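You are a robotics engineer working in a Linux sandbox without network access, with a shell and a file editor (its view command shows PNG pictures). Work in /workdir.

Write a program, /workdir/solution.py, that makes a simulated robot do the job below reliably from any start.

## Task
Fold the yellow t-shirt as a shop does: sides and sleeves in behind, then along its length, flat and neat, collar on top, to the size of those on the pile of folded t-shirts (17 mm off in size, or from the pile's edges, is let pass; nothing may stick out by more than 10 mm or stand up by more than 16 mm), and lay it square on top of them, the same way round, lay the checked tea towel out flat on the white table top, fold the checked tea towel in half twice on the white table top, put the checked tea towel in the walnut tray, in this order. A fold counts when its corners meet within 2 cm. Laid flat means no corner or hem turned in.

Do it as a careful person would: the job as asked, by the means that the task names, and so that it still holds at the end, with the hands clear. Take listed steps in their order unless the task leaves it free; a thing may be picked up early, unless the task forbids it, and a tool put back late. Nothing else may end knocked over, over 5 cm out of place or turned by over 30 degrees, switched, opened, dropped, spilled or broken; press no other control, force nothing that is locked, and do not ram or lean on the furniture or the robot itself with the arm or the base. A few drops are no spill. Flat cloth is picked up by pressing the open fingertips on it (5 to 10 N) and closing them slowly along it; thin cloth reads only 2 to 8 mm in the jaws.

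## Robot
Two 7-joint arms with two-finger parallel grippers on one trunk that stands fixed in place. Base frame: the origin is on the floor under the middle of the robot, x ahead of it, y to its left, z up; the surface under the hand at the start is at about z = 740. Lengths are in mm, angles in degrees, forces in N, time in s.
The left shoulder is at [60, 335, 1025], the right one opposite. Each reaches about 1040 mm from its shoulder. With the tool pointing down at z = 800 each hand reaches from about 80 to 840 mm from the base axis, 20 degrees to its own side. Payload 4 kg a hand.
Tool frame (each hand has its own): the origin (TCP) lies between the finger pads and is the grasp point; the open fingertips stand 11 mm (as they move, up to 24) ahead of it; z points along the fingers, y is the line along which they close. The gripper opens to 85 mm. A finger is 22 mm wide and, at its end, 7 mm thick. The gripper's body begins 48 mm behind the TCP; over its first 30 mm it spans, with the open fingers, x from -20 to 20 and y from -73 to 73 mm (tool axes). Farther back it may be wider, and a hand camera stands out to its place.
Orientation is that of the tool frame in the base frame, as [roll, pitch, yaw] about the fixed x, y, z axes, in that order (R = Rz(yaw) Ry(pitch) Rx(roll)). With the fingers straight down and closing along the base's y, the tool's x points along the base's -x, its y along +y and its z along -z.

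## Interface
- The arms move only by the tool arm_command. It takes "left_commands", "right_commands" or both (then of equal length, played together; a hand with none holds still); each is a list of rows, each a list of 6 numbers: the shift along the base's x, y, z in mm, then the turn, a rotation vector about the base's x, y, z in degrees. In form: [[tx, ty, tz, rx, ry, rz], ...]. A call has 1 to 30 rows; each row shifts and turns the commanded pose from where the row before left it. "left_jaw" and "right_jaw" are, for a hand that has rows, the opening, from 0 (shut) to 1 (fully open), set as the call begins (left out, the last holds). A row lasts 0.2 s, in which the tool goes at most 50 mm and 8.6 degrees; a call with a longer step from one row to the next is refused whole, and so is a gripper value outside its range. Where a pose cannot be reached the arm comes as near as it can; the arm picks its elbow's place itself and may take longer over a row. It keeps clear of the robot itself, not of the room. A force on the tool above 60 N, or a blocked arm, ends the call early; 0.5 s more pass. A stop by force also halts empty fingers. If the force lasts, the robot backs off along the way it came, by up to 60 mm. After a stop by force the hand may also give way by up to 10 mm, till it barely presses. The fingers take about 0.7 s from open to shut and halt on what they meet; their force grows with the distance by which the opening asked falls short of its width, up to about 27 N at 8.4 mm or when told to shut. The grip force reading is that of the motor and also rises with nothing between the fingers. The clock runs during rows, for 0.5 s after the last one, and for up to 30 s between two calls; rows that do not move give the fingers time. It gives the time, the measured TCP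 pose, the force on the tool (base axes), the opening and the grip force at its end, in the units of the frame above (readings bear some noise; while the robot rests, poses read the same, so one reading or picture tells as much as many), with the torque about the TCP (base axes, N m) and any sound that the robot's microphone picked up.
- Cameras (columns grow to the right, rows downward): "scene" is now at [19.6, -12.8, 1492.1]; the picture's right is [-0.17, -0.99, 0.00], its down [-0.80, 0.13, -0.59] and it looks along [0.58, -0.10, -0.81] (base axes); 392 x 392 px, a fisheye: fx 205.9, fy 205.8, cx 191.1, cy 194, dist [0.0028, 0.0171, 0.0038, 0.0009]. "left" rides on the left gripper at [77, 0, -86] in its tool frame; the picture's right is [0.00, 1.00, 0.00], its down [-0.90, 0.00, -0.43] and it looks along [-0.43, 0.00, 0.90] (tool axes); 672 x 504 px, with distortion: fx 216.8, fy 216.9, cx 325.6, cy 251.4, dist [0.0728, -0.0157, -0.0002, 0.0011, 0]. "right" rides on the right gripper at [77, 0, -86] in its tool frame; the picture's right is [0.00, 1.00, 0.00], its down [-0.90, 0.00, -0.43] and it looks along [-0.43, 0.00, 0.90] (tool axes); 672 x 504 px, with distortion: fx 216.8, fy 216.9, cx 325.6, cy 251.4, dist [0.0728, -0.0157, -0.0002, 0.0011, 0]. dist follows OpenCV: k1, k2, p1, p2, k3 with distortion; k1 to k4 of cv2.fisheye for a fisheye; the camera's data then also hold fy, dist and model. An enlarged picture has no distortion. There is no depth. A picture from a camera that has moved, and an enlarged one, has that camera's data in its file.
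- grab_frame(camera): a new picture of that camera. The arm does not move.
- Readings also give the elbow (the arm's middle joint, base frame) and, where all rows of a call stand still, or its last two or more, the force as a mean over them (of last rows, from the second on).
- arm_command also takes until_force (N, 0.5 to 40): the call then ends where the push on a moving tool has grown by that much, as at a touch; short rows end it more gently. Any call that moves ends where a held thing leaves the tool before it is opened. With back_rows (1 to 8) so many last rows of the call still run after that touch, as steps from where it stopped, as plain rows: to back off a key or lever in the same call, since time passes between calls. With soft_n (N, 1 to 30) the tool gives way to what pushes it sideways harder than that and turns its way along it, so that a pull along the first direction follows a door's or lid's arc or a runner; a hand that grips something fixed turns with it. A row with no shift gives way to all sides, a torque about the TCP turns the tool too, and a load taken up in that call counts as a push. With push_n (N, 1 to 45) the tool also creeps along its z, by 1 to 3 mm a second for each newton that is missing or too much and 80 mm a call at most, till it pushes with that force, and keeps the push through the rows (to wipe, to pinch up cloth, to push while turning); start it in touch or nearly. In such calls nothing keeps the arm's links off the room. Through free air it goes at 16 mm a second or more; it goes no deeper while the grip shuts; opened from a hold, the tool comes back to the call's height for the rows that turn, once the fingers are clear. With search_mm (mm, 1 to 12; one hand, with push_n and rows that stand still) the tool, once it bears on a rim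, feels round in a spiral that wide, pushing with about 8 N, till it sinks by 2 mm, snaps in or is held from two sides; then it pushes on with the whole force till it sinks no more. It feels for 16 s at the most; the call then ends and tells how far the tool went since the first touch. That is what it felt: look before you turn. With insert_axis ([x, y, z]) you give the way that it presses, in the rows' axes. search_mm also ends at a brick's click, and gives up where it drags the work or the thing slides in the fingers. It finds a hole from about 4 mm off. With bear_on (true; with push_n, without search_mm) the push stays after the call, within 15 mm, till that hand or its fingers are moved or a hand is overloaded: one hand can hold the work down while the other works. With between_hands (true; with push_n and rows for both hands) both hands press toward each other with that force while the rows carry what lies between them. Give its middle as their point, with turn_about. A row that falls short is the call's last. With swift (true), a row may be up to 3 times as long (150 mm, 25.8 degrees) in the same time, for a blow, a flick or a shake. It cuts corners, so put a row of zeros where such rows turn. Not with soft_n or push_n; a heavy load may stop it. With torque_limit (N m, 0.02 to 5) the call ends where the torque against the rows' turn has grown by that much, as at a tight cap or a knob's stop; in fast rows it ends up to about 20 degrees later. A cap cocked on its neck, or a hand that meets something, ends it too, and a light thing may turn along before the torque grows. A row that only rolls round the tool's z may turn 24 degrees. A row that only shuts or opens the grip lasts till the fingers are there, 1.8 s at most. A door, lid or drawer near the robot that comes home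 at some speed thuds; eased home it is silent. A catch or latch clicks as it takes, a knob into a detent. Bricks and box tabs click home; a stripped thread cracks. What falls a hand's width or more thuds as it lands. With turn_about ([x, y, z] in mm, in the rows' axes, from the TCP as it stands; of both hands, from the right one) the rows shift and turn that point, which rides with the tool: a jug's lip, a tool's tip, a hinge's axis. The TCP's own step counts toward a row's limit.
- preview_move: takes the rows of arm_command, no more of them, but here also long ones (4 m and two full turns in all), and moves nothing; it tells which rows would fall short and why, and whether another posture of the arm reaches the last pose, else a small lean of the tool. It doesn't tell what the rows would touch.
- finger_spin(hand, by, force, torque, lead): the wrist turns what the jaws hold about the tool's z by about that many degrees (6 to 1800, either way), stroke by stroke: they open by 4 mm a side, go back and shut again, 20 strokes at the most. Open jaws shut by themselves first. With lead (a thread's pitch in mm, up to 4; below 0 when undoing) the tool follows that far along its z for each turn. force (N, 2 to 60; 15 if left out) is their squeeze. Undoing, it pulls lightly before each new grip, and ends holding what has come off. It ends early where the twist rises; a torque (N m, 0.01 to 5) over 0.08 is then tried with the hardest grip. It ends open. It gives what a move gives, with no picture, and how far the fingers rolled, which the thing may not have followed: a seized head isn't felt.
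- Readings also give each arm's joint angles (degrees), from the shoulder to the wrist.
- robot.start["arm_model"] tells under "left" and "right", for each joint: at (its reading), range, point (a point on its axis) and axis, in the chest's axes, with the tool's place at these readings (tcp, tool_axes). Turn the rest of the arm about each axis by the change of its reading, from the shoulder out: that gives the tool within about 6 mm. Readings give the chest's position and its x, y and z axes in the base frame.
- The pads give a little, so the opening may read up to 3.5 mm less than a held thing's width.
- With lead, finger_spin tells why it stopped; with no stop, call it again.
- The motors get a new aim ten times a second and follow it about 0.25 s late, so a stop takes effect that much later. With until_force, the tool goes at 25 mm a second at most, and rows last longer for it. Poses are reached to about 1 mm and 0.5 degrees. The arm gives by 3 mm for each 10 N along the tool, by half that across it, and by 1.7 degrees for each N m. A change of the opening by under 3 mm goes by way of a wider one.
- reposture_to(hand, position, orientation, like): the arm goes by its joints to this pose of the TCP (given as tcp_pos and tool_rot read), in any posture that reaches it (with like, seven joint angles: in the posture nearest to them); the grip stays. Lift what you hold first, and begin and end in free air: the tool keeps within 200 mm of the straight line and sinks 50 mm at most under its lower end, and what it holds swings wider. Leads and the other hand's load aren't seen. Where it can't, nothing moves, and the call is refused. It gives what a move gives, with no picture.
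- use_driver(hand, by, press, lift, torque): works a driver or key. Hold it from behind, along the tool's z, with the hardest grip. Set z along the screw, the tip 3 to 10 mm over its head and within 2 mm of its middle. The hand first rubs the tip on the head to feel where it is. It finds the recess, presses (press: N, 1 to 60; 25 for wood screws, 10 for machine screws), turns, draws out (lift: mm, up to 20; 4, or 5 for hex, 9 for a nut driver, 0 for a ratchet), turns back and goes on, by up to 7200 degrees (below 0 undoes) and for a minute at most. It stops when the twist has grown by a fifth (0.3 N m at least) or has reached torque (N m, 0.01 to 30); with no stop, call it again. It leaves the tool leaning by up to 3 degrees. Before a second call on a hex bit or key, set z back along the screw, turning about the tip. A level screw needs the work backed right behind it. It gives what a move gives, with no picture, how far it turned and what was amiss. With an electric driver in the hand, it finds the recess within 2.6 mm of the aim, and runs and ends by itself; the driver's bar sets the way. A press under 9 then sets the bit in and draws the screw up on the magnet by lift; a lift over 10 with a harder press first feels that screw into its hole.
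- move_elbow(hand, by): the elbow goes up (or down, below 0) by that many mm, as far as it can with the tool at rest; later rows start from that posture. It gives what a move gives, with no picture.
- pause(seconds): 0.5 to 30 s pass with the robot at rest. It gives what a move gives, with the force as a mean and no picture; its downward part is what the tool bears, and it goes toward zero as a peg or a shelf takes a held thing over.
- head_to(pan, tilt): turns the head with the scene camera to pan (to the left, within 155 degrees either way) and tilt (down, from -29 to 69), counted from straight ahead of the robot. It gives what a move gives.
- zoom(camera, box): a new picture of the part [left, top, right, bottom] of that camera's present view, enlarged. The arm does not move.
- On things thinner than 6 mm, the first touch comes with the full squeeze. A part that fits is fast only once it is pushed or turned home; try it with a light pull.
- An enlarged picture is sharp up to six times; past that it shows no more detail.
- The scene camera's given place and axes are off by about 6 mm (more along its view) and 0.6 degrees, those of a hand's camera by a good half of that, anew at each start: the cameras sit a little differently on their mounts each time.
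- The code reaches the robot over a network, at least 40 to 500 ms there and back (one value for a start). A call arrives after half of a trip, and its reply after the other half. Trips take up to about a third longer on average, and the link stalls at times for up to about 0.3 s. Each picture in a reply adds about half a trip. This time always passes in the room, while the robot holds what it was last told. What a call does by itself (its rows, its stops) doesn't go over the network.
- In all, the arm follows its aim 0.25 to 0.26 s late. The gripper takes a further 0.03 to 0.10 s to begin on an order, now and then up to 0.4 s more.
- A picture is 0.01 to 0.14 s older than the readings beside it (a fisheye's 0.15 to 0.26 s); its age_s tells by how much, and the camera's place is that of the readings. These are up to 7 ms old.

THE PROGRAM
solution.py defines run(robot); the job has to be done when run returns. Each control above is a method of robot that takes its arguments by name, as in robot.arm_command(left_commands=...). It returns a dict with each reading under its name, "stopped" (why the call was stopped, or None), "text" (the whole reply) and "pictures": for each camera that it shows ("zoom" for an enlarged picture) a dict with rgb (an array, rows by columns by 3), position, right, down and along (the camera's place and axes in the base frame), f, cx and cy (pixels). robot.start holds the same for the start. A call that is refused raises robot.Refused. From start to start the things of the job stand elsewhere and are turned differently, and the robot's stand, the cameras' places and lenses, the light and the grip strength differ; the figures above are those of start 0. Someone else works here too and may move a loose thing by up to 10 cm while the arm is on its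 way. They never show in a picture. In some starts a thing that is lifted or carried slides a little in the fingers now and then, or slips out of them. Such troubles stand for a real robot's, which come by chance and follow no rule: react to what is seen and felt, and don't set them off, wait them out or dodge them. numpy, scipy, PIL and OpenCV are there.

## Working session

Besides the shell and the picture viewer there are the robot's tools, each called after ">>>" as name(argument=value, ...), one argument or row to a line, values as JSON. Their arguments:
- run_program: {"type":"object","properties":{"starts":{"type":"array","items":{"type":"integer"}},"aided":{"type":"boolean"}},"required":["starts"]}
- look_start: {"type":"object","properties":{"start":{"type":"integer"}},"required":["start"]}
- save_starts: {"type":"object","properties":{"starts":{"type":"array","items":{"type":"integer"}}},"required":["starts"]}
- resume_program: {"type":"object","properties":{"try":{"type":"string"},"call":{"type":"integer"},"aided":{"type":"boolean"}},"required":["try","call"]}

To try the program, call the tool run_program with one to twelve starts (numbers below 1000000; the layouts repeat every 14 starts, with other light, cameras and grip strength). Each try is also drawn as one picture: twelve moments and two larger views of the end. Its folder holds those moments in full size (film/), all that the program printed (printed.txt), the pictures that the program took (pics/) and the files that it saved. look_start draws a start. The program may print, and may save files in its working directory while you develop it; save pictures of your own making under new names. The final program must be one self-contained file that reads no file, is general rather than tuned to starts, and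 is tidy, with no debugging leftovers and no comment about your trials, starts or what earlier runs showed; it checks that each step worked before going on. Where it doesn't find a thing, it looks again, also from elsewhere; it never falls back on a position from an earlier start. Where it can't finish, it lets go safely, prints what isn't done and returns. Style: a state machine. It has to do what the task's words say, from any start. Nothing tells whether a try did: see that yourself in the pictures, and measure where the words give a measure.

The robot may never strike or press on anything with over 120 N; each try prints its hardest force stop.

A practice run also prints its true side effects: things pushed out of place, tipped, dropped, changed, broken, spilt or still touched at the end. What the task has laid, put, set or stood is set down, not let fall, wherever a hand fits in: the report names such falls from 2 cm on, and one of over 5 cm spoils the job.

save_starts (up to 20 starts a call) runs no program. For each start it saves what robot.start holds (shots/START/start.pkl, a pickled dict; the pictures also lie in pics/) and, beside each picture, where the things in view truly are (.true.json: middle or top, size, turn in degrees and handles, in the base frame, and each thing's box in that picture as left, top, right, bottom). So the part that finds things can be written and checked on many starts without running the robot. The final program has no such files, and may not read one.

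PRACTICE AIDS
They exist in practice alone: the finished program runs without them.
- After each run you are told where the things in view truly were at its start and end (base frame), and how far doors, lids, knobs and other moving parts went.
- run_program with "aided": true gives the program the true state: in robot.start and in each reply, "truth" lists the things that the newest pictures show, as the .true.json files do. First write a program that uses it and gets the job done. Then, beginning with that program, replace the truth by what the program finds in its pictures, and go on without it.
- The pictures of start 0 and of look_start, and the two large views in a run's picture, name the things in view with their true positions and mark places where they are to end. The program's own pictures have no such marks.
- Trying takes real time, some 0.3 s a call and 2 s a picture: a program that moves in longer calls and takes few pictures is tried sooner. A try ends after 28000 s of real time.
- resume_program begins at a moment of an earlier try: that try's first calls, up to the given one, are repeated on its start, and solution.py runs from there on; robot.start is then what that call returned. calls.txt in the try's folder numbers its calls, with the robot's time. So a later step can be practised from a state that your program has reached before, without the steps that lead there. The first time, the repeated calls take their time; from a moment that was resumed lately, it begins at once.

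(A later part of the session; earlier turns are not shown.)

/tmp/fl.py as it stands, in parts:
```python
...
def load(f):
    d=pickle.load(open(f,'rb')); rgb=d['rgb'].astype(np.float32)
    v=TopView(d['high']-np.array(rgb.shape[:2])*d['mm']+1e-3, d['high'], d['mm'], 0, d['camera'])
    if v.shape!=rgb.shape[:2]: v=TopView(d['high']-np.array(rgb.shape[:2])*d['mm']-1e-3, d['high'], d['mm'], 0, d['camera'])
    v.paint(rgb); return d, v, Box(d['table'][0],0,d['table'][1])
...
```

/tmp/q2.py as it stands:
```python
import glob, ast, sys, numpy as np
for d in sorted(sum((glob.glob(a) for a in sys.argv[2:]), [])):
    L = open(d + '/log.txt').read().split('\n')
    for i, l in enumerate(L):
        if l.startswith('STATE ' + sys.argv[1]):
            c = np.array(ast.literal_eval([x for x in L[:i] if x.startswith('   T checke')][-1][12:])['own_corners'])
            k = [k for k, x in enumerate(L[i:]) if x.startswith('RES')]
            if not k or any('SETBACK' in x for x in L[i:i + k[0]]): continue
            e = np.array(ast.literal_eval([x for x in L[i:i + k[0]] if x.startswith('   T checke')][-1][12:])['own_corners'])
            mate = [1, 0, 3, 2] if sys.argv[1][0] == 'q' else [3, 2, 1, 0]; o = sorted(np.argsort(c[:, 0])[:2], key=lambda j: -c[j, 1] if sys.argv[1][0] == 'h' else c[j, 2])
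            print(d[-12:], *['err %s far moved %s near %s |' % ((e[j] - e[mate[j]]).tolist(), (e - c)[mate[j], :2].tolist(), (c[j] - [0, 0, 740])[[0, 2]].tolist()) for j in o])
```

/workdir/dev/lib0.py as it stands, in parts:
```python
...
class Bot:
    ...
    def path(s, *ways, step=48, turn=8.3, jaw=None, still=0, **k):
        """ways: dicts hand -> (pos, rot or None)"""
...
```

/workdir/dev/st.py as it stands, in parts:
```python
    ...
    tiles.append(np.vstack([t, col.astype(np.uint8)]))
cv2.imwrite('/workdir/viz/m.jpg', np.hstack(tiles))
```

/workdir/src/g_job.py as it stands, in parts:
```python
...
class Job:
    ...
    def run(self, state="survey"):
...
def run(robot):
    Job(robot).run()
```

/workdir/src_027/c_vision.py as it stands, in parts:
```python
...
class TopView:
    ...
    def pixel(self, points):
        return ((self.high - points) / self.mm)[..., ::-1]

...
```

>>> run_program(
  starts=[280,283,284,286,290,287,301,291,305,282,296,293],
  aided=true,
)

```text
start 280: the program ran to its end; ended at 374 s after 210 calls; force stops 0; side effects: none; picture: runs/028_start280/film.png
truly, at the start (base frame, mm): yellow t-shirt middle [770.0, 341.0, 773.0], its own corners (two of the hem, then the upper outer ends) [[714.0, 265.0, 742.0], [701.0, 441.0, 745.0], [769.0, 410.0, 741.0], [772.0, 320.0, 741.0]], the middle of its top edge [790.0, 405.0, 742.0], 18% lying open; checked tea towel middle [521.0, 357.0, 759.0], its own corners [[471.0, 359.0, 741.0], [431.0, 288.0, 762.0], [631.0, 350.0, 744.0], [615.0, 474.0, 741.0]], 22% lying open; white table top top [699.0, -40.0, 740.0], turned 90.0 degrees; linen tray top [647.0, -79.0, 746.0], turned 111.0 degrees; long brass spacer middle [569.0, 658.0, 773.0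], turned -90.0 degrees; nylon collar middle [424.0, 635.0, 745.0], turned -90.0 degrees; long brass spacer middle [569.0, 708.0, 773.0], turned -90.0 degrees; domed nut middle [359.0, 645.0, 751.0], turned -90.0 degrees; iron bridge middle [489.0, 710.0, 748.0], turned -90.0 degrees; pin block middle [569.0, 710.0, 752.0], turned -90.0 degrees
truly, at the end (base frame, mm): yellow t-shirt middle [619.0, -462.0, 792.0], its own corners (two of the hem, then the upper outer ends) [[526.0, -407.0, 795.0], [634.0, -363.0, 787.0], [572.0, -443.0, 792.0], [629.0, -408.0, 787.0]], the middle of its top edge [556.0, -363.0, 783.0], 32% lying open; checked tea towel middle [851.0, 365.0, 752.0], its own corners [[725.0, 379.0, 741.0], [654.0, 269.0, 742.0], [917.0, 339.0, 741.0], [993.0, 474.0, 741.0]], 40% lying open; white table top top [699.0, -40.0, 740.0], turned 90.0 degrees; linen tray top [881.0, -383.0, 746.0], turned 97.0 degrees; domed nut middle [359.0, 645.0, 751.0], turned -90.0 degrees; nylon collar middle [424.0, 635.0, 745.0], turned -90.0 degrees; thumb nut middle [359.0, 710.0, 746.0], turned -90.0 degrees; grind wheel middle [424.0, 710.0, 746.0], turned -90.0 degrees; long brass spacer middle [569.0, 658.0, 773.0], turned -90.0 degrees; folded blue t-shirt middle [610.0, -451.0, 771.0], turned 26.0 degrees; iron bridge middle [489.0, 710.0, 748.0], turned -90.0 degrees; folded green t-shirt middle [613.0, -439.0, 750.0], turned 20.0 degrees; long brass spacer middle [569.0, 708.0, 773.0], turned -90.0 degrees; thumb nut middle [359.0, 770.0, 746.0], turned -90.0 degrees; burr spindle middle [569.0, 760.0, 820.0], turned -90.0 degrees; coil spring middle [424.0, 780.0, 748.0], turned -90.0 degrees
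lift_towel: the left hand is empty
<run_path>.Stop: time spread_towel

start 283: the program ran to its end; ended at 459 s after 236 calls; force stops 0; side effects: none; picture: runs/028_start283/film.png
truly, at the start (base frame, mm): yellow t-shirt middle [796.0, 297.0, 773.0], its own corners (two of the hem, then the upper outer ends) [[748.0, 215.0, 742.0], [717.0, 389.0, 745.0], [788.0, 365.0, 741.0], [800.0, 276.0, 741.0]], the middle of its top edge [810.0, 363.0, 742.0], 18% lying open; checked tea towel middle [495.0, 273.0, 762.0], its own corners [[462.0, 291.0, 741.0], [395.0, 240.0, 761.0], [588.0, 250.0, 741.0], [592.0, 361.0, 741.0]], 19% lying open; white table top top [699.0, -90.0, 740.0], turned 90.0 degrees; linen tray top [769.0, -449.0, 746.0], turned -178.0 degrees; folded blue t-shirt middle [492.0, -458.0, 771.0], turned 4.0 degrees; nylon collar middle [424.0, 585.0, 745.0], turned -90.0 degrees
truly, at the end (base frame, mm): yellow t-shirt middle [505.0, -474.0, 793.0], its own corners (two of the hem, then the upper outer ends) [[428.0, -393.0, 789.0], [590.0, -404.0, 784.0], [470.0, -432.0, 792.0], [522.0, -432.0, 789.0]], the middle of its top edge [498.0, -360.0, 783.0], 31% lying open; checked tea towel middle [648.0, 23.0, 743.0], its own corners [[855.0, 156.0, 749.0], [851.0, -78.0, 758.0], [442.0, -26.0, 743.0], [438.0, 168.0, 741.0]], 83% lying open; white table top top [699.0, -90.0, 740.0], turned 90.0 degrees; linen tray top [769.0, -449.0, 746.0], turned -178.0 degrees; domed nut middle [359.0, 595.0, 751.0], turned -90.0 degrees; nylon collar middle [424.0, 585.0, 745.0], turned -90.0 degrees; folded blue t-shirt middle [498.0, -459.0, 771.0], turned 6.0 degrees; thumb nut middle [359.0, 660.0, 746.0], turned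 -90.0 degrees; folded green t-shirt middle [500.0, -452.0, 750.0], turned 5.0 degrees; grind wheel middle [424.0, 660.0, 746.0], turned -90.0 degrees; long brass spacer middle [569.0, 608.0, 773.0], turned -90.0 degrees; iron bridge middle [489.0, 660.0, 748.0], turned -90.0 degrees; thumb nut middle [359.0, 720.0, 746.0], turned -90.0 degrees; long brass spacer middle [569.0, 658.0, 773.0], turned -90.0 degrees; burr spindle middle [569.0, 710.0, 820.0], turned -90.0 degrees; coil spring middle [424.0, 730.0, 748.0], turned -90.0 degrees
lift_towel: the right hand is empty
<run_path>.Stop: time lift_towel

start 284: the program ran to its end; ended at 421 s after 245 calls; force stops 0; side effects: none; picture: runs/028_start284/film.png
truly, at the start (base frame, mm): yellow t-shirt middle [786.0, 136.0, 773.0], its own corners (two of the hem, then the upper outer ends) [[733.0, 57.0, 742.0], [713.0, 233.0, 745.0], [782.0, 204.0, 741.0], [788.0, 114.0, 741.0]], the middle of its top edge [803.0, 201.0, 742.0], 18% lying open; checked tea towel middle [478.0, 133.0, 760.0], its own corners [[434.0, 178.0, 741.0], [358.0, 125.0, 756.0], [552.0, 71.0, 741.0], [599.0, 195.0, 741.0]], 21% lying open; white table top top [699.0, -190.0, 740.0], turned 90.0 degrees; linen tray top [726.0, -250.0, 746.0], turned -151.0 degrees; walnut tray middle [726.0, -250.0, 755.0], turned -151.0 degrees
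truly, at the end (base frame, mm): yellow t-shirt middle [558.0, -594.0, 792.0], its own corners (two of the hem, then the upper outer ends) [[487.0, -521.0, 791.0], [570.0, -508.0, 788.0], [505.0, -559.0, 794.0], [574.0, -549.0, 787.0]], the middle of its top edge [527.0, -480.0, 783.0], 31% lying open; checked tea towel middle [633.0, 25.0, 741.0], its own corners [[854.0, -114.0, 741.0], [849.0, 167.0, 741.0], [418.0, 171.0, 741.0], [420.0, -125.0, 741.0]], 98% lying open; white table top top [699.0, -190.0, 740.0], turned 90.0 degrees; linen tray top [804.0, -396.0, 746.0], turned 179.0 degrees; walnut tray middle [804.0, -396.0, 755.0], turned 179.0 degrees
<run_path>.Stop: time spread_towel

start 286: the program ran to its end; ended at 343 s after 184 calls; force stops 0; side effects: none; picture: runs/028_start286/film.png
truly, at the start (base frame, mm): yellow t-shirt middle [794.0, 323.0, 773.0], its own corners (two of the hem, then the upper outer ends) [[740.0, 244.0, 742.0], [721.0, 420.0, 745.0], [789.0, 391.0, 741.0], [796.0, 301.0, 741.0]], the middle of its top edge [811.0, 388.0, 742.0], 18% lying open; checked tea towel middle [484.0, 241.0, 759.0], its own corners [[447.0, 248.0, 741.0], [401.0, 181.0, 762.0], [587.0, 233.0, 741.0], [574.0, 331.0, 741.0]], 20% lying open; white table top top [699.0, -90.0, 740.0], turned 90.0 degrees; linen tray top [738.0, -183.0, 746.0], turned 23.0 degrees; long brass spacer middle [569.0, 608.0, 773.0], turned -90.0 degrees; nylon collar middle [424.0, 585.0, 745.0], turned -90.0 degrees; domed nut middle [359.0, 595.0, 751.0], turned -90.0 degrees; long brass spacer middle [569.0, 658.0, 773.0], turned -90.0 degrees
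truly, at the end (base frame, mm): yellow t-shirt middle [522.0, -541.0, 792.0], its own corners (two of the hem, then the upper outer ends) [[497.0, -443.0, 790.0], [586.0, -465.0, 786.0], [486.0, -489.0, 795.0], [557.0, -513.0, 787.0]], the middle of its top edge [540.0, -424.0, 783.0], 31% lying open; checked tea towel middle [884.0, 376.0, 753.0], its own corners [[769.0, 365.0, 741.0], [747.0, 228.0, 741.0], [956.0, 376.0, 741.0], [944.0, 503.0, 741.0]], 38% lying open; white table top top [699.0, -90.0, 740.0], turned 90.0 degrees; linen tray top [824.0, -353.0, 746.0], turned 8.0 degrees; folded green t-shirt middle [536.0, -523.0, 750.0], turned -12.0 degrees; folded blue t-shirt middle [524.0, -526.0, 771.0], turned -11.0 degrees; walnut tray middle [824.0, -353.0, 755.0], turned 8.0 degrees; domed nut middle [359.0, 595.0, 751.0], turned -90.0 degrees; nylon collar middle [424.0, 585.0, 745.0], turned -90.0 degrees; thumb nut middle [359.0, 660.0, 746.0], turned -90.0 degrees; grind wheel middle [424.0, 660.0, 746.0], turned -90.0 degrees; long brass spacer middle [569.0, 608.0, 773.0], turned -90.0 degrees; iron bridge middle [489.0, 660.0, 748.0], turned -90.0 degrees; thumb nut middle [359.0, 720.0, 746.0], turned -90.0 degrees; long brass spacer middle [569.0, 658.0, 773.0], turned -90.0 degrees; burr spindle middle [569.0, 710.0, 820.0], turned -90.0 degrees
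<run_path>.Stop: time return_pile

start 290: the program ran to its end; ended at 442 s after 230 calls; force stops 0; side effects: none; picture: runs/028_start290/film.png
truly, at the start (base frame, mm): yellow t-shirt middle [787.0, 183.0, 773.0], its own corners (two of the hem, then the upper outer ends) [[732.0, 106.0, 742.0], [716.0, 282.0, 745.0], [784.0, 252.0, 741.0], [789.0, 162.0, 741.0]], the middle of its top edge [806.0, 248.0, 742.0], 19% lying open; checked tea towel middle [515.0, 209.0, 759.0], its own corners [[477.0, 230.0, 741.0], [399.0, 187.0, 755.0], [622.0, 153.0, 741.0], [654.0, 277.0, 741.0]], 23% lying open; white table top top [699.0, -190.0, 740.0], turned 90.0 degrees; linen tray top [558.0, -193.0, 746.0], turned 8.0 degrees; walnut tray middle [558.0, -193.0, 755.0], turned 8.0 degrees; nylon collar middle [424.0, 485.0, 745.0], turned -90.0 degrees; long brass spacer middle [569.0, 508.0, 773.0], turned -90.0 degrees; domed nut middle [359.0, 495.0, 751.0], turned -90.0 degrees; long brass spacer middle [569.0, 558.0, 773.0], turned -90.0 degrees; iron bridge middle [489.0, 560.0, 748.0], turned -90.0 degrees; grind wheel middle [424.0, 560.0, 746.0], turned -90.0 degrees; burr spindle middle [569.0, 610.0, 820.0], turned -90.0 degrees
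truly, at the end (base frame, mm): yellow t-shirt middle [578.0, -560.0, 791.0], its own corners (two of the hem, then the upper outer ends) [[489.0, -497.0, 791.0], [578.0, -473.0, 788.0], [519.0, -528.0, 794.0], [586.0, -518.0, 787.0]], the middle of its top edge [533.0, -452.0, 783.0], 31% lying open; checked tea towel middle [594.0, 23.0, 741.0], its own corners [[742.0, 228.0, 741.0], [449.0, 241.0, 741.0], [450.0, -191.0, 741.0], [737.0, -189.0, 741.0]], 99% lying open; white table top top [699.0, -190.0, 740.0], turned 90.0 degrees; linen tray top [823.0, -398.0, 746.0], turned 7.0 degrees; walnut tray middle [823.0, -398.0, 755.0], turned 7.0 degrees; long brass spacer middle [569.0, 508.0, 773.0], turned -90.0 degrees; long brass spacer middle [569.0, 558.0, 773.0], turned -90.0 degrees; pin block middle [569.0, 560.0, 752.0], turned -90.0 degrees; nylon collar middle [424.0, 485.0, 745.0], turned -90.0 degrees; folded blue t-shirt middle [561.0, -551.0, 771.0], turned 24.0 degrees; burr spindle middle [569.0, 610.0, 820.0], turned -90.0 degrees; folded green t-shirt middle [568.0, -543.0, 750.0], turned 23.0 degrees; iron bridge middle [489.0, 560.0, 748.0], turned -90.0 degrees
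<run_path>.Stop: time spread_towel

start 287: the program ran to its end; ended at 680 s after 365 calls; force stops 0; side effects: none; picture: runs/028_start287/film.png
truly, at the start (base frame, mm): yellow t-shirt middle [778.0, 440.0, 773.0], its own corners (two of the hem, then the upper outer ends) [[727.0, 360.0, 742.0], [703.0, 535.0, 745.0], [773.0, 508.0, 741.0], [782.0, 418.0, 741.0]], the middle of its top edge [795.0, 505.0, 742.0], 19% lying open; checked tea towel middle [536.0, 350.0, 763.0], its own corners [[489.0, 358.0, 741.0], [454.0, 304.0, 774.0], [639.0, 329.0, 741.0], [611.0, 456.0, 743.0]], 20% lying open; white table top top [699.0, 10.0, 740.0], turned 90.0 degrees; linen tray top [788.0, -357.0, 746.0], turned 76.0 degrees; folded blue t-shirt middle [511.0, -268.0, 771.0], turned -2.0 degrees
truly, at the end (base frame, mm): yellow t-shirt middle [663.0, 480.0, 765.0], its own corners (two of the hem, then the upper outer ends) [[717.0, 419.0, 751.0], [628.0, 517.0, 742.0], [743.0, 448.0, 741.0], [529.0, 468.0, 741.0]], the middle of its top edge [697.0, 496.0, 763.0], 21% lying open; checked tea towel middle [636.0, 72.0, 742.0], its own corners [[851.0, 194.0, 742.0], [850.0, -61.0, 747.0], [425.0, -83.0, 741.0], [421.0, 213.0, 741.0]], 96% lying open; white table top top [699.0, 10.0, 740.0], turned 90.0 degrees; linen tray top [788.0, -357.0, 746.0], turned 76.0 degrees; domed nut middle [359.0, 695.0, 751.0], turned -90.0 degrees; nylon collar middle [424.0, 685.0, 745.0], turned -90.0 degrees; thumb nut middle [359.0, 760.0, 746.0], turned -90.0 degrees; long brass spacer middle [569.0, 708.0, 773.0], turned -90.0 degrees; grind wheel middle [424.0, 760.0, 746.0], turned -90.0 degrees; folded blue t-shirt middle [511.0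, -268.0, 771.0], turned -2.0 degrees; iron bridge middle [489.0, 760.0, 748.0], turned -90.0 degrees; long brass spacer middle [569.0, 758.0, 773.0], turned -90.0 degrees; folded green t-shirt middle [521.0, -258.0, 750.0], turned -5.0 degrees; thumb nut middle [359.0, 820.0, 746.0], turned -90.0 degrees; burr spindle middle [569.0, 810.0, 820.0], turned -90.0 degrees; pin block middle [569.0, 760.0, 752.0], turned -90.0 degrees
<run_path>.Stop: time spread_towel

start 301: the program ran to its end; ended at 758 s after 394 calls; force stops 0; side effects: none; picture: runs/028_start301/film.png
truly, at the start (base frame, mm): yellow t-shirt middle [778.0, 440.0, 773.0], its own corners (two of the hem, then the upper outer ends) [[727.0, 360.0, 742.0], [703.0, 535.0, 745.0], [773.0, 508.0, 741.0], [782.0, 418.0, 741.0]], the middle of its top edge [795.0, 505.0, 742.0], 19% lying open; checked tea towel middle [536.0, 350.0, 763.0], its own corners [[489.0, 358.0, 741.0], [454.0, 304.0, 774.0], [639.0, 329.0, 741.0], [611.0, 456.0, 743.0]], 20% lying open; white table top top [699.0, 10.0, 740.0], turned 90.0 degrees; linen tray top [788.0, -357.0, 746.0], turned 76.0 degrees; folded blue t-shirt middle [511.0, -268.0, 771.0], turned -2.0 degrees; nylon collar middle [424.0, 685.0, 745.0], turned -90.0 degrees; long brass spacer middle [569.0, 708.0, 773.0], turned -90.0 degrees; folded green t-shirt middle [521.0, -258.0, 750.0], turned -5.0 degrees; domed nut middle [359.0, 695.0, 751.0], turned -90.0 degrees; long brass spacer middle [569.0, 758.0, 773.0], turned -90.0 degrees
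truly, at the end (base frame, mm): yellow t-shirt middle [784.0, 450.0, 771.0], its own corners (two of the hem, then the upper outer ends) [[700.0, 366.0, 742.0], [716.0, 551.0, 742.0], [773.0, 508.0, 741.0], [783.0, 420.0, 741.0]], the middle of its top edge [796.0, 505.0, 743.0], 20% lying open; checked tea towel middle [592.0, 111.0, 749.0], its own corners [[660.0, 9.0, 752.0], [660.0, 3.0, 749.0], [656.0, 1.0, 749.0], [658.0, 11.0, 757.0]], 26% lying open; white table top top [699.0, 10.0, 740.0], turned 90.0 degrees; linen tray top [599.0, 112.0, 746.0], turned 90.0 degrees; walnut tray middle [599.0, 112.0, 755.0], turned 90.0 degrees; folded blue t-shirt middle [511.0, -268.0, 771.0], turned -2.0 degrees; folded green t-shirt middle [521.0, -258.0, 750.0], turned -5.0 degrees
<run_path>.Stop: time check_towel

start 291: the program ran to its end; ended at 595 s after 311 calls; force stops 0; side effects: none; picture: runs/028_start291/film.png
truly, at the start (base frame, mm): yellow t-shirt middle [773.0, 509.0, 773.0], its own corners (two of the hem, then the upper outer ends) [[725.0, 428.0, 742.0], [695.0, 602.0, 745.0], [765.0, 577.0, 741.0], [777.0, 488.0, 741.0]], the middle of its top edge [787.0, 575.0, 742.0], 18% lying open; checked tea towel middle [486.0, 433.0, 760.0], its own corners [[441.0, 463.0, 741.0], [382.0, 403.0, 765.0], [561.0, 391.0, 741.0], [590.0, 528.0, 741.0]], 23% lying open; white table top top [699.0, 110.0, 740.0], turned 90.0 degrees; linen tray top [739.0, -219.0, 746.0], turned 90.0 degrees; folded blue t-shirt middle [475.0, -215.0, 771.0], turned 2.0 degrees; folded green t-shirt middle [481.0, -204.0, 750.0], turned 0.0 degrees
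truly, at the end (base frame, mm): yellow t-shirt middle [774.0, 511.0, 772.0], its own corners (two of the hem, then the upper outer ends) [[724.0, 428.0, 742.0], [695.0, 602.0, 744.0], [765.0, 577.0, 741.0], [777.0, 488.0, 741.0]], the middle of its top edge [787.0, 575.0, 742.0], 19% lying open; checked tea towel middle [590.0, 155.0, 750.0], its own corners [[654.0, 49.0, 748.0], [651.0, 52.0, 762.0], [659.0, 51.0, 757.0], [659.0, 51.0, 749.0]], 26% lying open; white table top top [699.0, 110.0, 740.0], turned 90.0 degrees; linen tray top [598.0, 157.0, 746.0], turned 90.0 degrees; walnut tray middle [598.0, 157.0, 755.0], turned 90.0 degrees; folded blue t-shirt middle [475.0, -215.0, 771.0], turned 2.0 degrees; folded green t-shirt middle [481.0, -204.0, 750.0], turned 0.0 degrees
lift_towel: the right hand is empty
<run_path>.Stop: end

start 305: the program ran to its end; ended at 524 s after 270 calls; force stops 1, the hardest at 60 N; side effects: none; picture: runs/028_start305/film.png
truly, at the start (base frame, mm): yellow t-shirt middle [773.0, 509.0, 773.0], its own corners (two of the hem, then the upper outer ends) [[725.0, 428.0, 742.0], [695.0, 602.0, 745.0], [765.0, 577.0, 741.0], [777.0, 488.0, 741.0]], the middle of its top edge [787.0, 575.0, 742.0], 18% lying open; checked tea towel middle [486.0, 433.0, 760.0], its own corners [[441.0, 463.0, 741.0], [382.0, 403.0, 765.0], [561.0, 391.0, 741.0], [590.0, 528.0, 741.0]], 23% lying open; white table top top [699.0, 110.0, 740.0], turned 90.0 degrees; linen tray top [739.0, -219.0, 746.0], turned 90.0 degrees; long brass spacer middle [569.0, 808.0, 773.0], turned -90.0 degrees; nylon collar middle [424.0, 785.0, 745.0], turned -90.0 degrees; folded blue t-shirt middle [475.0, -215.0, 771.0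], turned 2.0 degrees; domed nut middle [359.0, 795.0, 751.0], turned -90.0 degrees; folded green t-shirt middle [481.0, -204.0, 750.0], turned 0.0 degrees; long brass spacer middle [569.0, 858.0, 773.0], turned -90.0 degrees; iron bridge middle [489.0, 860.0, 748.0], turned -90.0 degrees; grind wheel middle [424.0, 860.0, 746.0], turned -90.0 degrees; pin block middle [569.0, 860.0, 752.0], turned -90.0 degrees; burr spindle middle [569.0, 910.0, 820.0], turned -90.0 degrees; thumb nut middle [359.0, 860.0, 746.0], turned -90.0 degrees
truly, at the end (base frame, mm): yellow t-shirt middle [773.0, 509.0, 773.0], its own corners (two of the hem, then the upper outer ends) [[725.0, 428.0, 742.0], [695.0, 602.0, 745.0], [765.0, 577.0, 741.0], [777.0, 488.0, 741.0]], the middle of its top edge [787.0, 575.0, 742.0], 18% lying open; checked tea towel middle [590.0, 135.0, 749.0], its own corners [[662.0, 30.0, 751.0], [662.0, 32.0, 749.0], [657.0, 28.0, 747.0], [655.0, 32.0, 760.0]], 26% lying open; white table top top [699.0, 110.0, 740.0], turned 90.0 degrees; linen tray top [597.0, 137.0, 746.0], turned 90.0 degrees; walnut tray middle [597.0, 137.0, 755.0], turned 90.0 degrees; folded blue t-shirt middle [475.0, -215.0, 771.0], turned 2.0 degrees; folded green t-shirt middle [481.0, -204.0, 750.0], turned 0.0 degrees
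lift_towel: stopped in row 4 (right hand): the force on the tool passed its limit at 60 N (the readings are from after the stop); the commanded pose is now the measured one
<run_path>.Stop: end

start 282: the program ran to its end; ended at 778 s after 420 calls; force stops 0; side effects: none; picture: runs/028_start282/film.png
truly, at the start (base frame, mm): yellow t-shirt middle [799.0, 521.0, 773.0], its own corners (two of the hem, then the upper outer ends) [[773.0, 431.0, 742.0], [699.0, 591.0, 745.0], [774.0, 585.0, 741.0], [808.0, 502.0, 741.0]], the middle of its top edge [796.0, 589.0, 742.0], 18% lying open; checked tea towel middle [511.0, 478.0, 761.0], its own corners [[471.0, 524.0, 741.0], [406.0, 459.0, 750.0], [618.0, 474.0, 741.0], [613.0, 565.0, 741.0]], 20% lying open; white table top top [699.0, 110.0, 740.0], turned 90.0 degrees; linen tray top [693.0, 43.0, 746.0], turned -161.0 degrees; nylon collar middle [424.0, 785.0, 745.0], turned -90.0 degrees; domed nut middle [359.0, 795.0, 751.0], turned -90.0 degrees
truly, at the end (base frame, mm): yellow t-shirt middle [799.0, 521.0, 773.0], its own corners (two of the hem, then the upper outer ends) [[773.0, 431.0, 742.0], [699.0, 591.0, 745.0], [774.0, 585.0, 741.0], [808.0, 502.0, 741.0]], the middle of its top edge [796.0, 589.0, 742.0], 18% lying open; checked tea towel middle [523.0, 156.0, 742.0], its own corners [[377.0, -55.0, 741.0], [660.0, -41.0, 741.0], [618.0, 371.0, 742.0], [383.0, 376.0, 741.0]], 88% lying open; white table top top [699.0, 110.0, 740.0], turned 90.0 degrees; linen tray top [863.0, -297.0, 746.0], turned -86.0 degrees; folded green t-shirt middle [583.0, -266.0, 750.0], turned 11.0 degrees; folded blue t-shirt middle [585.0, -280.0, 771.0], turned 14.0 degrees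; long brass spacer middle [569.0, 808.0, 773.0], turned -90.0 degrees; walnut tray middle [863.0, -297.0, 755.0], turned -86.0 degrees
<run_path>.Stop: time spread_towel

start 296: the program ran to its end; ended at 689 s after 373 calls; force stops 0; side effects: none; picture: runs/028_start296/film.png
truly, at the start (base frame, mm): yellow t-shirt middle [799.0, 521.0, 773.0], its own corners (two of the hem, then the upper outer ends) [[773.0, 430.0, 742.0], [699.0, 591.0, 745.0], [774.0, 585.0, 741.0], [808.0, 502.0, 741.0]], the middle of its top edge [796.0, 588.0, 742.0], 18% lying open; checked tea towel middle [511.0, 478.0, 761.0], its own corners [[471.0, 524.0, 741.0], [406.0, 459.0, 750.0], [619.0, 474.0, 741.0], [613.0, 565.0, 741.0]], 20% lying open; white table top top [699.0, 110.0, 740.0], turned 90.0 degrees; linen tray top [693.0, 42.0, 746.0], turned -161.0 degrees; walnut tray middle [693.0, 42.0, 755.0], turned -161.0 degrees
truly, at the end (base frame, mm): yellow t-shirt middle [799.0, 521.0, 773.0], its own corners (two of the hem, then the upper outer ends) [[773.0, 430.0, 742.0], [699.0, 591.0, 745.0], [774.0, 585.0, 741.0], [808.0, 502.0, 741.0]], the middle of its top edge [796.0, 588.0, 742.0], 18% lying open; checked tea towel middle [523.0, 101.0, 742.0], its own corners [[669.0, 0.0, 741.0], [376.0, -2.0, 741.0], [376.0, -5.0, 747.0], [670.0, 0.0, 742.0]], 51% lying open; white table top top [699.0, 110.0, 740.0], turned 90.0 degrees; linen tray top [861.0, -296.0, 746.0], turned -86.0 degrees; folded blue t-shirt middle [585.0, -280.0, 771.0], turned 14.0 degrees; folded green t-shirt middle [583.0, -266.0, 750.0], turned 11.0 degrees
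<run_path>.Stop: time edge_towel

start 293: the program ran to its end; ended at 554 s after 290 calls; force stops 0; side effects: none; picture: runs/028_start293/film.png
truly, at the start (base frame, mm): yellow t-shirt middle [793.0, 504.0, 773.0], its own corners (two of the hem, then the upper outer ends) [[744.0, 423.0, 742.0], [715.0, 597.0, 745.0], [786.0, 572.0, 741.0], [797.0, 483.0, 741.0]], the middle of its top edge [808.0, 570.0, 742.0], 18% lying open; checked tea towel middle [517.0, 422.0, 762.0], its own corners [[471.0, 445.0, 741.0], [419.0, 394.0, 769.0], [626.0, 414.0, 741.0], [596.0, 528.0, 742.0]], 20% lying open; white table top top [699.0, 110.0, 740.0], turned 90.0 degrees; linen tray top [640.0, 115.0, 746.0], turned -35.0 degrees; nylon collar middle [424.0, 785.0, 745.0], turned -90.0 degrees; domed nut middle [359.0, 795.0, 751.0], turned -90.0 degrees; long brass spacer middle [569.0, 808.0, 773.0], turned -90.0 degrees; grind wheel middle [424.0, 860.0, 746.0], turned -90.0 degrees; thumb nut middle [359.0, 860.0, 746.0], turned -90.0 degrees; iron bridge middle [489.0, 860.0, 748.0], turned -90.0 degrees; long brass spacer middle [569.0, 858.0, 773.0], turned -90.0 degrees; walnut tray middle [640.0, 115.0, 755.0], turned -35.0 degrees
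truly, at the end (base frame, mm): yellow t-shirt middle [793.0, 504.0, 773.0], its own corners (two of the hem, then the upper outer ends) [[744.0, 423.0, 742.0], [715.0, 597.0, 745.0], [786.0, 572.0, 741.0], [797.0, 483.0, 741.0]], the middle of its top edge [808.0, 570.0, 742.0], 18% lying open; checked tea towel middle [588.0, 9.0, 750.0], its own corners [[663.0, -92.0, 750.0], [664.0, -90.0, 756.0], [653.0, -97.0, 753.0], [663.0, -88.0, 747.0]], 26% lying open; white table top top [699.0, 110.0, 740.0], turned 90.0 degrees; linen tray top [598.0, 11.0, 746.0], turned -90.0 degrees; walnut tray middle [598.0, 11.0, 755.0], turned -90.0 degrees; folded green t-shirt middle [578.0, -290.0, 750.0], turned 0.0 degrees; folded blue t-shirt middle [571.0, -311.0, 771.0], turned 1.0 degrees
lift_towel: the left hand is empty
lift_towel: stopped in row 3 (left hand): the held thing left the tool; the commanded pose is now the measured one
<run_path>.Stop: end
```

```bash
cd /workdir; python3 dev/r.py runs/028* | grep '^start' | cut -c1-520; python3 dev/p.py runs/028_start{280,283,284,286,290}; python3 /tmp/q2.py halve 'runs/028*'; python3 /tmp/q2.py quarter 'runs/028*'; grep -B22 -A6 "passed its limit" runs/028_start305/log.txt | head -44 | cut -c1-170
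```

```text
start280 p11:40 LF !the left hand is empty
start282 p1:20 trail p2:29 LF405 p3:48 LT409 p4:62 LT223 p5:96(-19) S0 S2 p6:97(-13) S3 p7:99(-13) S2 p8:99(-12) LT379 p9:98(31) S0 S2 p10:100(30) LT222 p11:97(38) S0 S2 p12:99(25) S3 p13:100(25) S0 p14:100(24) LT LT393 p15:85(-3) S0 S2 p16:89(-6) LT211 p17:88(-4) LT379 p18:88(-2) S0 S2
start283 p11:36 LF LF LF476 p12:47 LT212 p13:84 LT !the right hand is empty p14:83
start284 p11:35 LT LT377 p12:89(30) S0 S2 p13:90(37) LT223
start286
start287 p1:20 trail p2:37 LF377 p3:40 LF534 p4:34 LF373 p5:48 LT192 p6:75 LT380 p7:97(19) S0 S2 p8:97(31) LT225 p9:97(24) S0 S2 p10:97(31) S0 S2 p11:97(35) S2 S3 p12:98(48) LT LT387 p13:86(-10) S0 S2 p14:91(-17) LT209 p15:94(1) S0 S2
start290 p11:27 trail p12:35 LF398 p13:54 LT372
start291 p1:23 trail p2:37 LF345 p3:50 LT165 p4:76 LT !the right hand is empty p5:73 LT334 p6:88(21) S0 S2 p7:93(13) LT235 p8:96(7) S0 S2 p9:98(5) S1 p10:99(4) beyond -106 -12 
start293 p1:20 trail p2:33 LF342 p3:34 LF !the left hand is empty p4:21 trail p5:20 trail !slip p6:21 LF357 p7:41 LT259 p8:96(20) S0 S2 p9:97(15) beyond -131 118 
start296 p1:20 trail p2:30 LT238 p3:41 LT283 p4:53 LF350 p5:52 LT347 p6:51 LT247 p7:66 LF447 p8:55 LT160 p9:88(68) LT LT394 p10:85 LT152 p11:78 LT303 p12:91(90) LT226 p13:96(28) S0 S2 p14:97(33) S1 S3 p15:98(13) beyond -108 -52 
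start301 p1:20 trail p2:42 LT184 p3:60 LT243 p4:95(44) S0 S2 p5:98(58) p6:98(55) LT233 p7:90(-19) S0 S2 p8:90(-20) LT LT383 p9:87(0) S0 S2 p10:89(3) LT208 p11:90(22) S0 S2 p12:93(14) S1 S3 p13:96(9) beyond -106 -23 
start305 p1:23 trail p2:29 LT280 p3:76 LT !stopped in row 4 (right  p4:76 LT344 p5:96(33) p6:98(4) S0 S2 p7:97(5) LT244 p8:100(2) S0 S2 p9:100(4) beyond -95 13 
028_start280  strip [438,197] [191,183] 7 3 
   crease x[-92,95] y[-105,-113] sh x[-104,99] y[95,97] neck [-8,108] hem y[81,72] top 30 end top 30 vis [6,-5] [[0,6],[-4,0]] 4 2 0
028_start283  strip [434,199] [189,179] 8 8 
   crease x[-93,86] y[-113,-120] sh x[-85,100] y[95,93] neck [9,100] hem y[74,48] top 37 end top 37 vis [-1,1] [[-2,-2],[-4,10]] 3 6 0
028_start284  strip [440,190] [185,181] 3 4 
   crease x[-91,104] y[-113,-105] sh x[-91,105] y[92,97] neck [6,104] hem y[75,66] top 30 end top 29 vis [3,-2] [[-3,-2],[1,9]] 3 2 0
028_start286  strip [437,194] [183,185] 5 2 
   crease x[-94,91] y[-108,-113] sh x[-101,94] y[94,102] neck [-6,108] hem y[79,76] top 30 end top 30 vis [6,-4] [[-1,5],[-5,-1]] 4 2 0
028_start290  strip [440,198] [185,187] 5 3 
   crease x[-87,106] y[-105,-107] sh x[-94,105] y[88,99] neck [11,105] hem y[81,69] top 27 end top 27 vis [5,-3] [[-5,0],[5,12]] 2 3 0
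028_start291 err [-4, 4, 7] far moved [6, -1] near [335, -8] | err [1, 3, 3] far moved [-2, -2] near [327, -2] |
028_start293 err [6, 0, 10] far moved [0, 0] near [328, 1] | err [-2, -6, 4] far moved [3, 0] near [327, 4] |
028_start296 err [0, 2, 1] far moved [5, 0] near [326, 9] | err [4, 1, 6] far moved [2, -2] near [338, -17] |
028_start301 err [-3, 5, -1] far moved [13, -1] near [324, 15] | err [5, 1, 5] far moved [-3, -2] near [329, -1] |
028_start305 err [-2, 5, 2] far moved [-1, -3] near [330, -7] | err [3, -1, 4] far moved [-7, -4] near [334, -10] |
028_start291 err [3, 7, 14] far moved [-3, -4] near [338, -16] | err [-1, -3, 5] far moved [-3, -4] near [332, -6] |
028_start293 err [-5, -9, 7] far moved [-1, 0] near [335, 2] | err [4, 0, 4] far moved [-1, 1] near [329, 4] |
028_start301 err [6, 13, 8] far moved [-9, -1] near [333, -2] | err [2, 6, 1] far moved [-8, -2] near [332, 6] |
028_start305 err [3, 4, 11] far moved [1, 0] near [331, -6] | err [-2, -4, 3] far moved [1, 0] near [330, -1] |
52 arm_command real 3.9 (351) sim 95.0 rows 2 {'left_jaw': 0.53, 'right_jaw': 0.53} 
      l [820.4, 310.4, 789.3] F[-0.3, -0.2, 0.2] w44.7 g0 q[-2, 73, -19, 29, 19, 70, -7]
      r [815.6, 22.0, 795.0] F[-0.2, 0.1, 0.6] w44.8 g0 q[22, 74, -16, 30, 18, 54, -30]
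53 arm_command real 2.8 (354) sim 96.7 rows 3  
      l [829.2, 318.0, 882.9] F[-0.1, -0.7, 0.4] w44.7 g0 q[-3, 66, -19, 29, 18, 72, -6]
      r [822.6, 14.8, 887.8] F[-0.7, 0.6, 0.0] w44.8 g0 q[21, 67, -16, 30, 17, 57, -29]
STATE spread_towel call 53 sim 96.7 real 354
54 arm_command real 4.1 (358) sim 101.0 rows 17  
      l [380.1, 521.0, 1024.6] F[0.4, -0.3, 0.1] w44.7 g0 q[-52, 12, -26, 99, 6, 70, 25]
      r [379.8, -521.1, 1024.1] F[0.5, 0.4, -0.3] w44.8 g0 q[-48, 12, -21, 99, 5, 70, 26]
55 zoom real 1.8 (360)
56 zoom real 1.2 (361)
57 zoom real 1.1 (362)
PIC 3 call 57
   T checke {'own_corners': [[559, 329, 741], [837, 370, 762], [717, 9, 742], [635, -81, 741]], 'lies_open': 0.76, 'top_z': 765, 'corners': [[559, 329, 741], [635, -81, 7
RES spread_ p3 c57 0.76 top 25
STATE lift_towel call 57 sim 101.0 real 362
NOTE lift True [[561, 325], [635, -80]]
58 preview_move real 0.9 (363) every row is in reach
59 arm_command real 4.4 (368) sim 106.1 rows 13 {'left_jaw': 0.45, 'right_jaw': 0.45} 
      l [577.7, 309.3, 895.1] F[0.1, 0.1, -0.3] w37.8 g0 q[-12, 39, -24, 84, 17, 61, -26]
      r [644.8, -59.0, 894.1] F[-0.4, 0.5, 0.2] w37.7 g0 q[16, 56, -24, 48, 20, 79, -24]
60 arm_command real 2.0 (370) sim 107.7 rows 4  stopped in row 4 (right hand): the force on the tool passed its limit at 60 N (the readings are from after the stop); the 
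      l [575.5, 309.0, 789.2] F[-0.6, 0.5, -0.9] w37.8 g0 q[-10, 47, -20, 90, 20, 48, -29]
      r [644.0, -59.4, 792.4] F[0.3, 0.0, 0.5] w37.7 g0 q[16, 62, -23, 55, 22, 67, -26]
     !! stops so far: 1, the hardest at 60 N
SETBACK lift_towel stopped in row 4 (right hand): the force on the tool passed its limit at 60 N (the readings are from after the stop); the commanded pose is now the mea
61 arm_command real 2.8 (373) sim 109.0 rows 3  
      l [576.7, 308.7, 892.2] F[0.0, 1.2, 0.4] w37.8 g0 q[-11, 39, -22, 84, 16, 61, -25]
      r [643.8, -59.1, 890.7] F[0.0, -0.4, -0.5] w37.7 g0 q[17, 56, -23, 49, 20, 79, -24]
     !! stops so far: 1, the hardest at 60 N
62 arm_command real 3.2 (376) sim 111.7 rows 9  
      l [381.9, 517.8, 1026.7] F[0.4, 0.5, -0.2] w37.8 g0 q[-52, 12, -25, 98, 5, 71, 25]
```

```bash
cd /workdir && cat > /tmp/z.py <<'E'
import sys; sys.path.insert(0,'/tmp')
from fl import *
rows=[]; S=0.62
for a in sys.argv[1:]:
    if '_' in a: run=a; rows.append([]); continue
    f=glob.glob('/workdir/runs/%s/v%02d_*.pkl'%(run,int(a)))[0]; d,v,tb=load(f)
    im=cv2.resize(np.clip(v.rgb[:,:,::-1]*170,0,255).astype(np.uint8),None,fx=S,fy=S,interpolation=cv2.INTER_AREA)
    for i,c in enumerate((d['truth'] or {}).get('own_corners',[])):
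        p=(v.pixel(np.array(c[:2]))*S).astype(int).tolist(); cv2.circle(im,p,2,(255,0,0),-1); cv2.putText(im,'%d'%i,(p[0]+3,p[1]-4),0,.45,(255,0,0),1)
    cv2.putText(im,run[-3:]+' p'+a,(60,12),0,.45,(0,110,0),1)
    rows[-1].append(np.pad(im,((0,max(0,335-im.shape[0])),(0,3),(0,0)))[:335])
rows=[np.hstack(r) for r in rows]; W=max(r.shape[1] for r in rows)
cv2.imwrite('/workdir/viz/m.jpg',np.vstack([np.pad(r,((0,0),(0,W-r.shape[1]),(0,0))) for r in rows]),[1,92])
E
python3 /tmp/z.py 028_start282 8 9 11 14 15 16 17 028_start287 7 9 11 12 13 14 15 028_start301 4 6 7 8 9 10 11 028_start296 9 10 11 12 028_start284 12 13; for s in 282 287; do grep -E "NOTE lift|^RES" runs/028_start$s/log.txt | cut -c1-170 | sed 's/, /,/g;s/RES spread_//' | tail -n +11; done
```

```text
 p8 c176 0.99 top 7 sides [-3,-8,-7,-8] z [1,1,4,1] D -12 vis 97 [-9,-13,-14,-9] [6,-2,13,3] D 18
NOTE lift True [[433,-38],[860,-50]]
 p9 c194 0.98 top 16 sides [-10,-17,-22,-17] z [1,3,1,1] D 31 vis 97 [-25,-21,-10,-15] [6,2,18,10] D -5
 p10 c222 1.0 top 14 sides [-13,-5,-20,-16] z [1,1,1,1] D 30 vis 97 [-11,-18,-8,-19] [7,-2,15,8] D -2
NOTE lift True [[385,-37],[661,-38]]
 p11 c241 0.97 top 30 sides [-3,-4,-48,-11] z [1,2,1,7] D 38 vis 96 [21,-6,-6,-45] [6,6,6,-6] D 0
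 p12 c272 0.99 top 9 sides [-2,-4,-22,-16] z [1,2,1,1] D 25 vis 97 [0,-8,-6,-35] [13,4,6,-2] D -6
 p13 c291 1.0 top 7 sides [-2,-3,-14,-15] z [1,2,1,1] D 25 vis 98 [-22,-6,-8,-7] [12,3,6,0] D -10
 p14 c309 1.0 top 7 sides [-2,-4,-15,-16] z [1,2,1,1] D 24 vis 98 [-2,-6,-7,-26] [9,3,6,0] D -6
NOTE lift True [[432,-56],[861,-40]]
NOTE lift True [[432,-56],[861,-40]]
 p15 c327 0.85 top 40 sides [-17,-46,-30,-2] z [1,1,1,1] D -3 vis 88 [-7,-24,-44,-30] [7,5,6,0] D 4
 p16 c355 0.89 top 15 sides [-13,-23,-62,-1] z [1,1,1,1] D -6 vis 88 [-6,-21,-23,-41] [6,5,7,-5] D 2
NOTE lift True [[450,-31],[722,-15]]
 p17 c374 0.88 top 19 sides [-34,-29,-58,-2] z [1,1,1,1] D -4 vis 85 [-7,-60,-7,-33] [7,6,-1,1] D 6
NOTE lift True [[419,-6],[847,-32]]
 p18 c396 0.88 top 18 sides [-16,-25,-67,-15] z [1,1,1,1] D -2 vis 88 [-24,-24,-27,-38] [8,3,20,-5] D 3
NOTE lift True [[853,183],[422,117]]
 p7 c121 0.97 top 17 sides [-20,-12,-3,-34] z [4,1,4,2] D 19 vis 95 [-36,-11,-22,-16] [13,13,0,15] D 6
 p8 c149 0.97 top 15 sides [-22,-8,-7,-45] z [1,1,4,1] D 31 vis 96 [-28,-8,-19,-19] [4,11,1,18] D 7
NOTE lift True [[386,-38],[672,-48]]
 p9 c172 0.97 top 17 sides [-7,-12,-11,-29] z [1,11,4,1] D 24 vis 95 [-15,-13,-27,-15] [-2,13,5,13] D 10
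 p10 c203 0.97 top 15 sides [-2,-8,-14,-40] z [1,7,4,1] D 31 vis 96 [-16,-6,-31,-11] [1,4,7,15] D 14
 p11 c234 0.97 top 15 sides [-2,-3,-14,-39] z [1,7,1,1] D 35 vis 96 [-13,-4,-31,-14] [3,4,4,13] D 13
 p12 c266 0.98 top 15 sides [-1,-3,-15,-39] z [1,7,2,1] D 48 vis 97 [-12,-4,-28,-7] [-4,4,0,22] D 8
NOTE lift True [[870,226],[446,200]]
NOTE lift True [[870,226],[446,200]]
 p13 c291 0.86 top 27 sides [-50,-58,-17,-32] z [1,11,4,1] D -10 vis 87 [-40,-43,-27,-9] [12,2,-1,12] D -3
 p14 c319 0.91 top 18 sides [-39,-63,-27,-30] z [1,11,2,1] D -17 vis 91 [-39,-35,0,-26] [11,2,-2,19] D -16
NOTE lift True [[382,-19],[640,-43]]
 p15 c339 0.94 top 15 sides [-47,-11,-1,-7] z [7,5,1,1] D 1 vis 93 [0,-3,-11,-40] [-13,3,5,11] D -3
```

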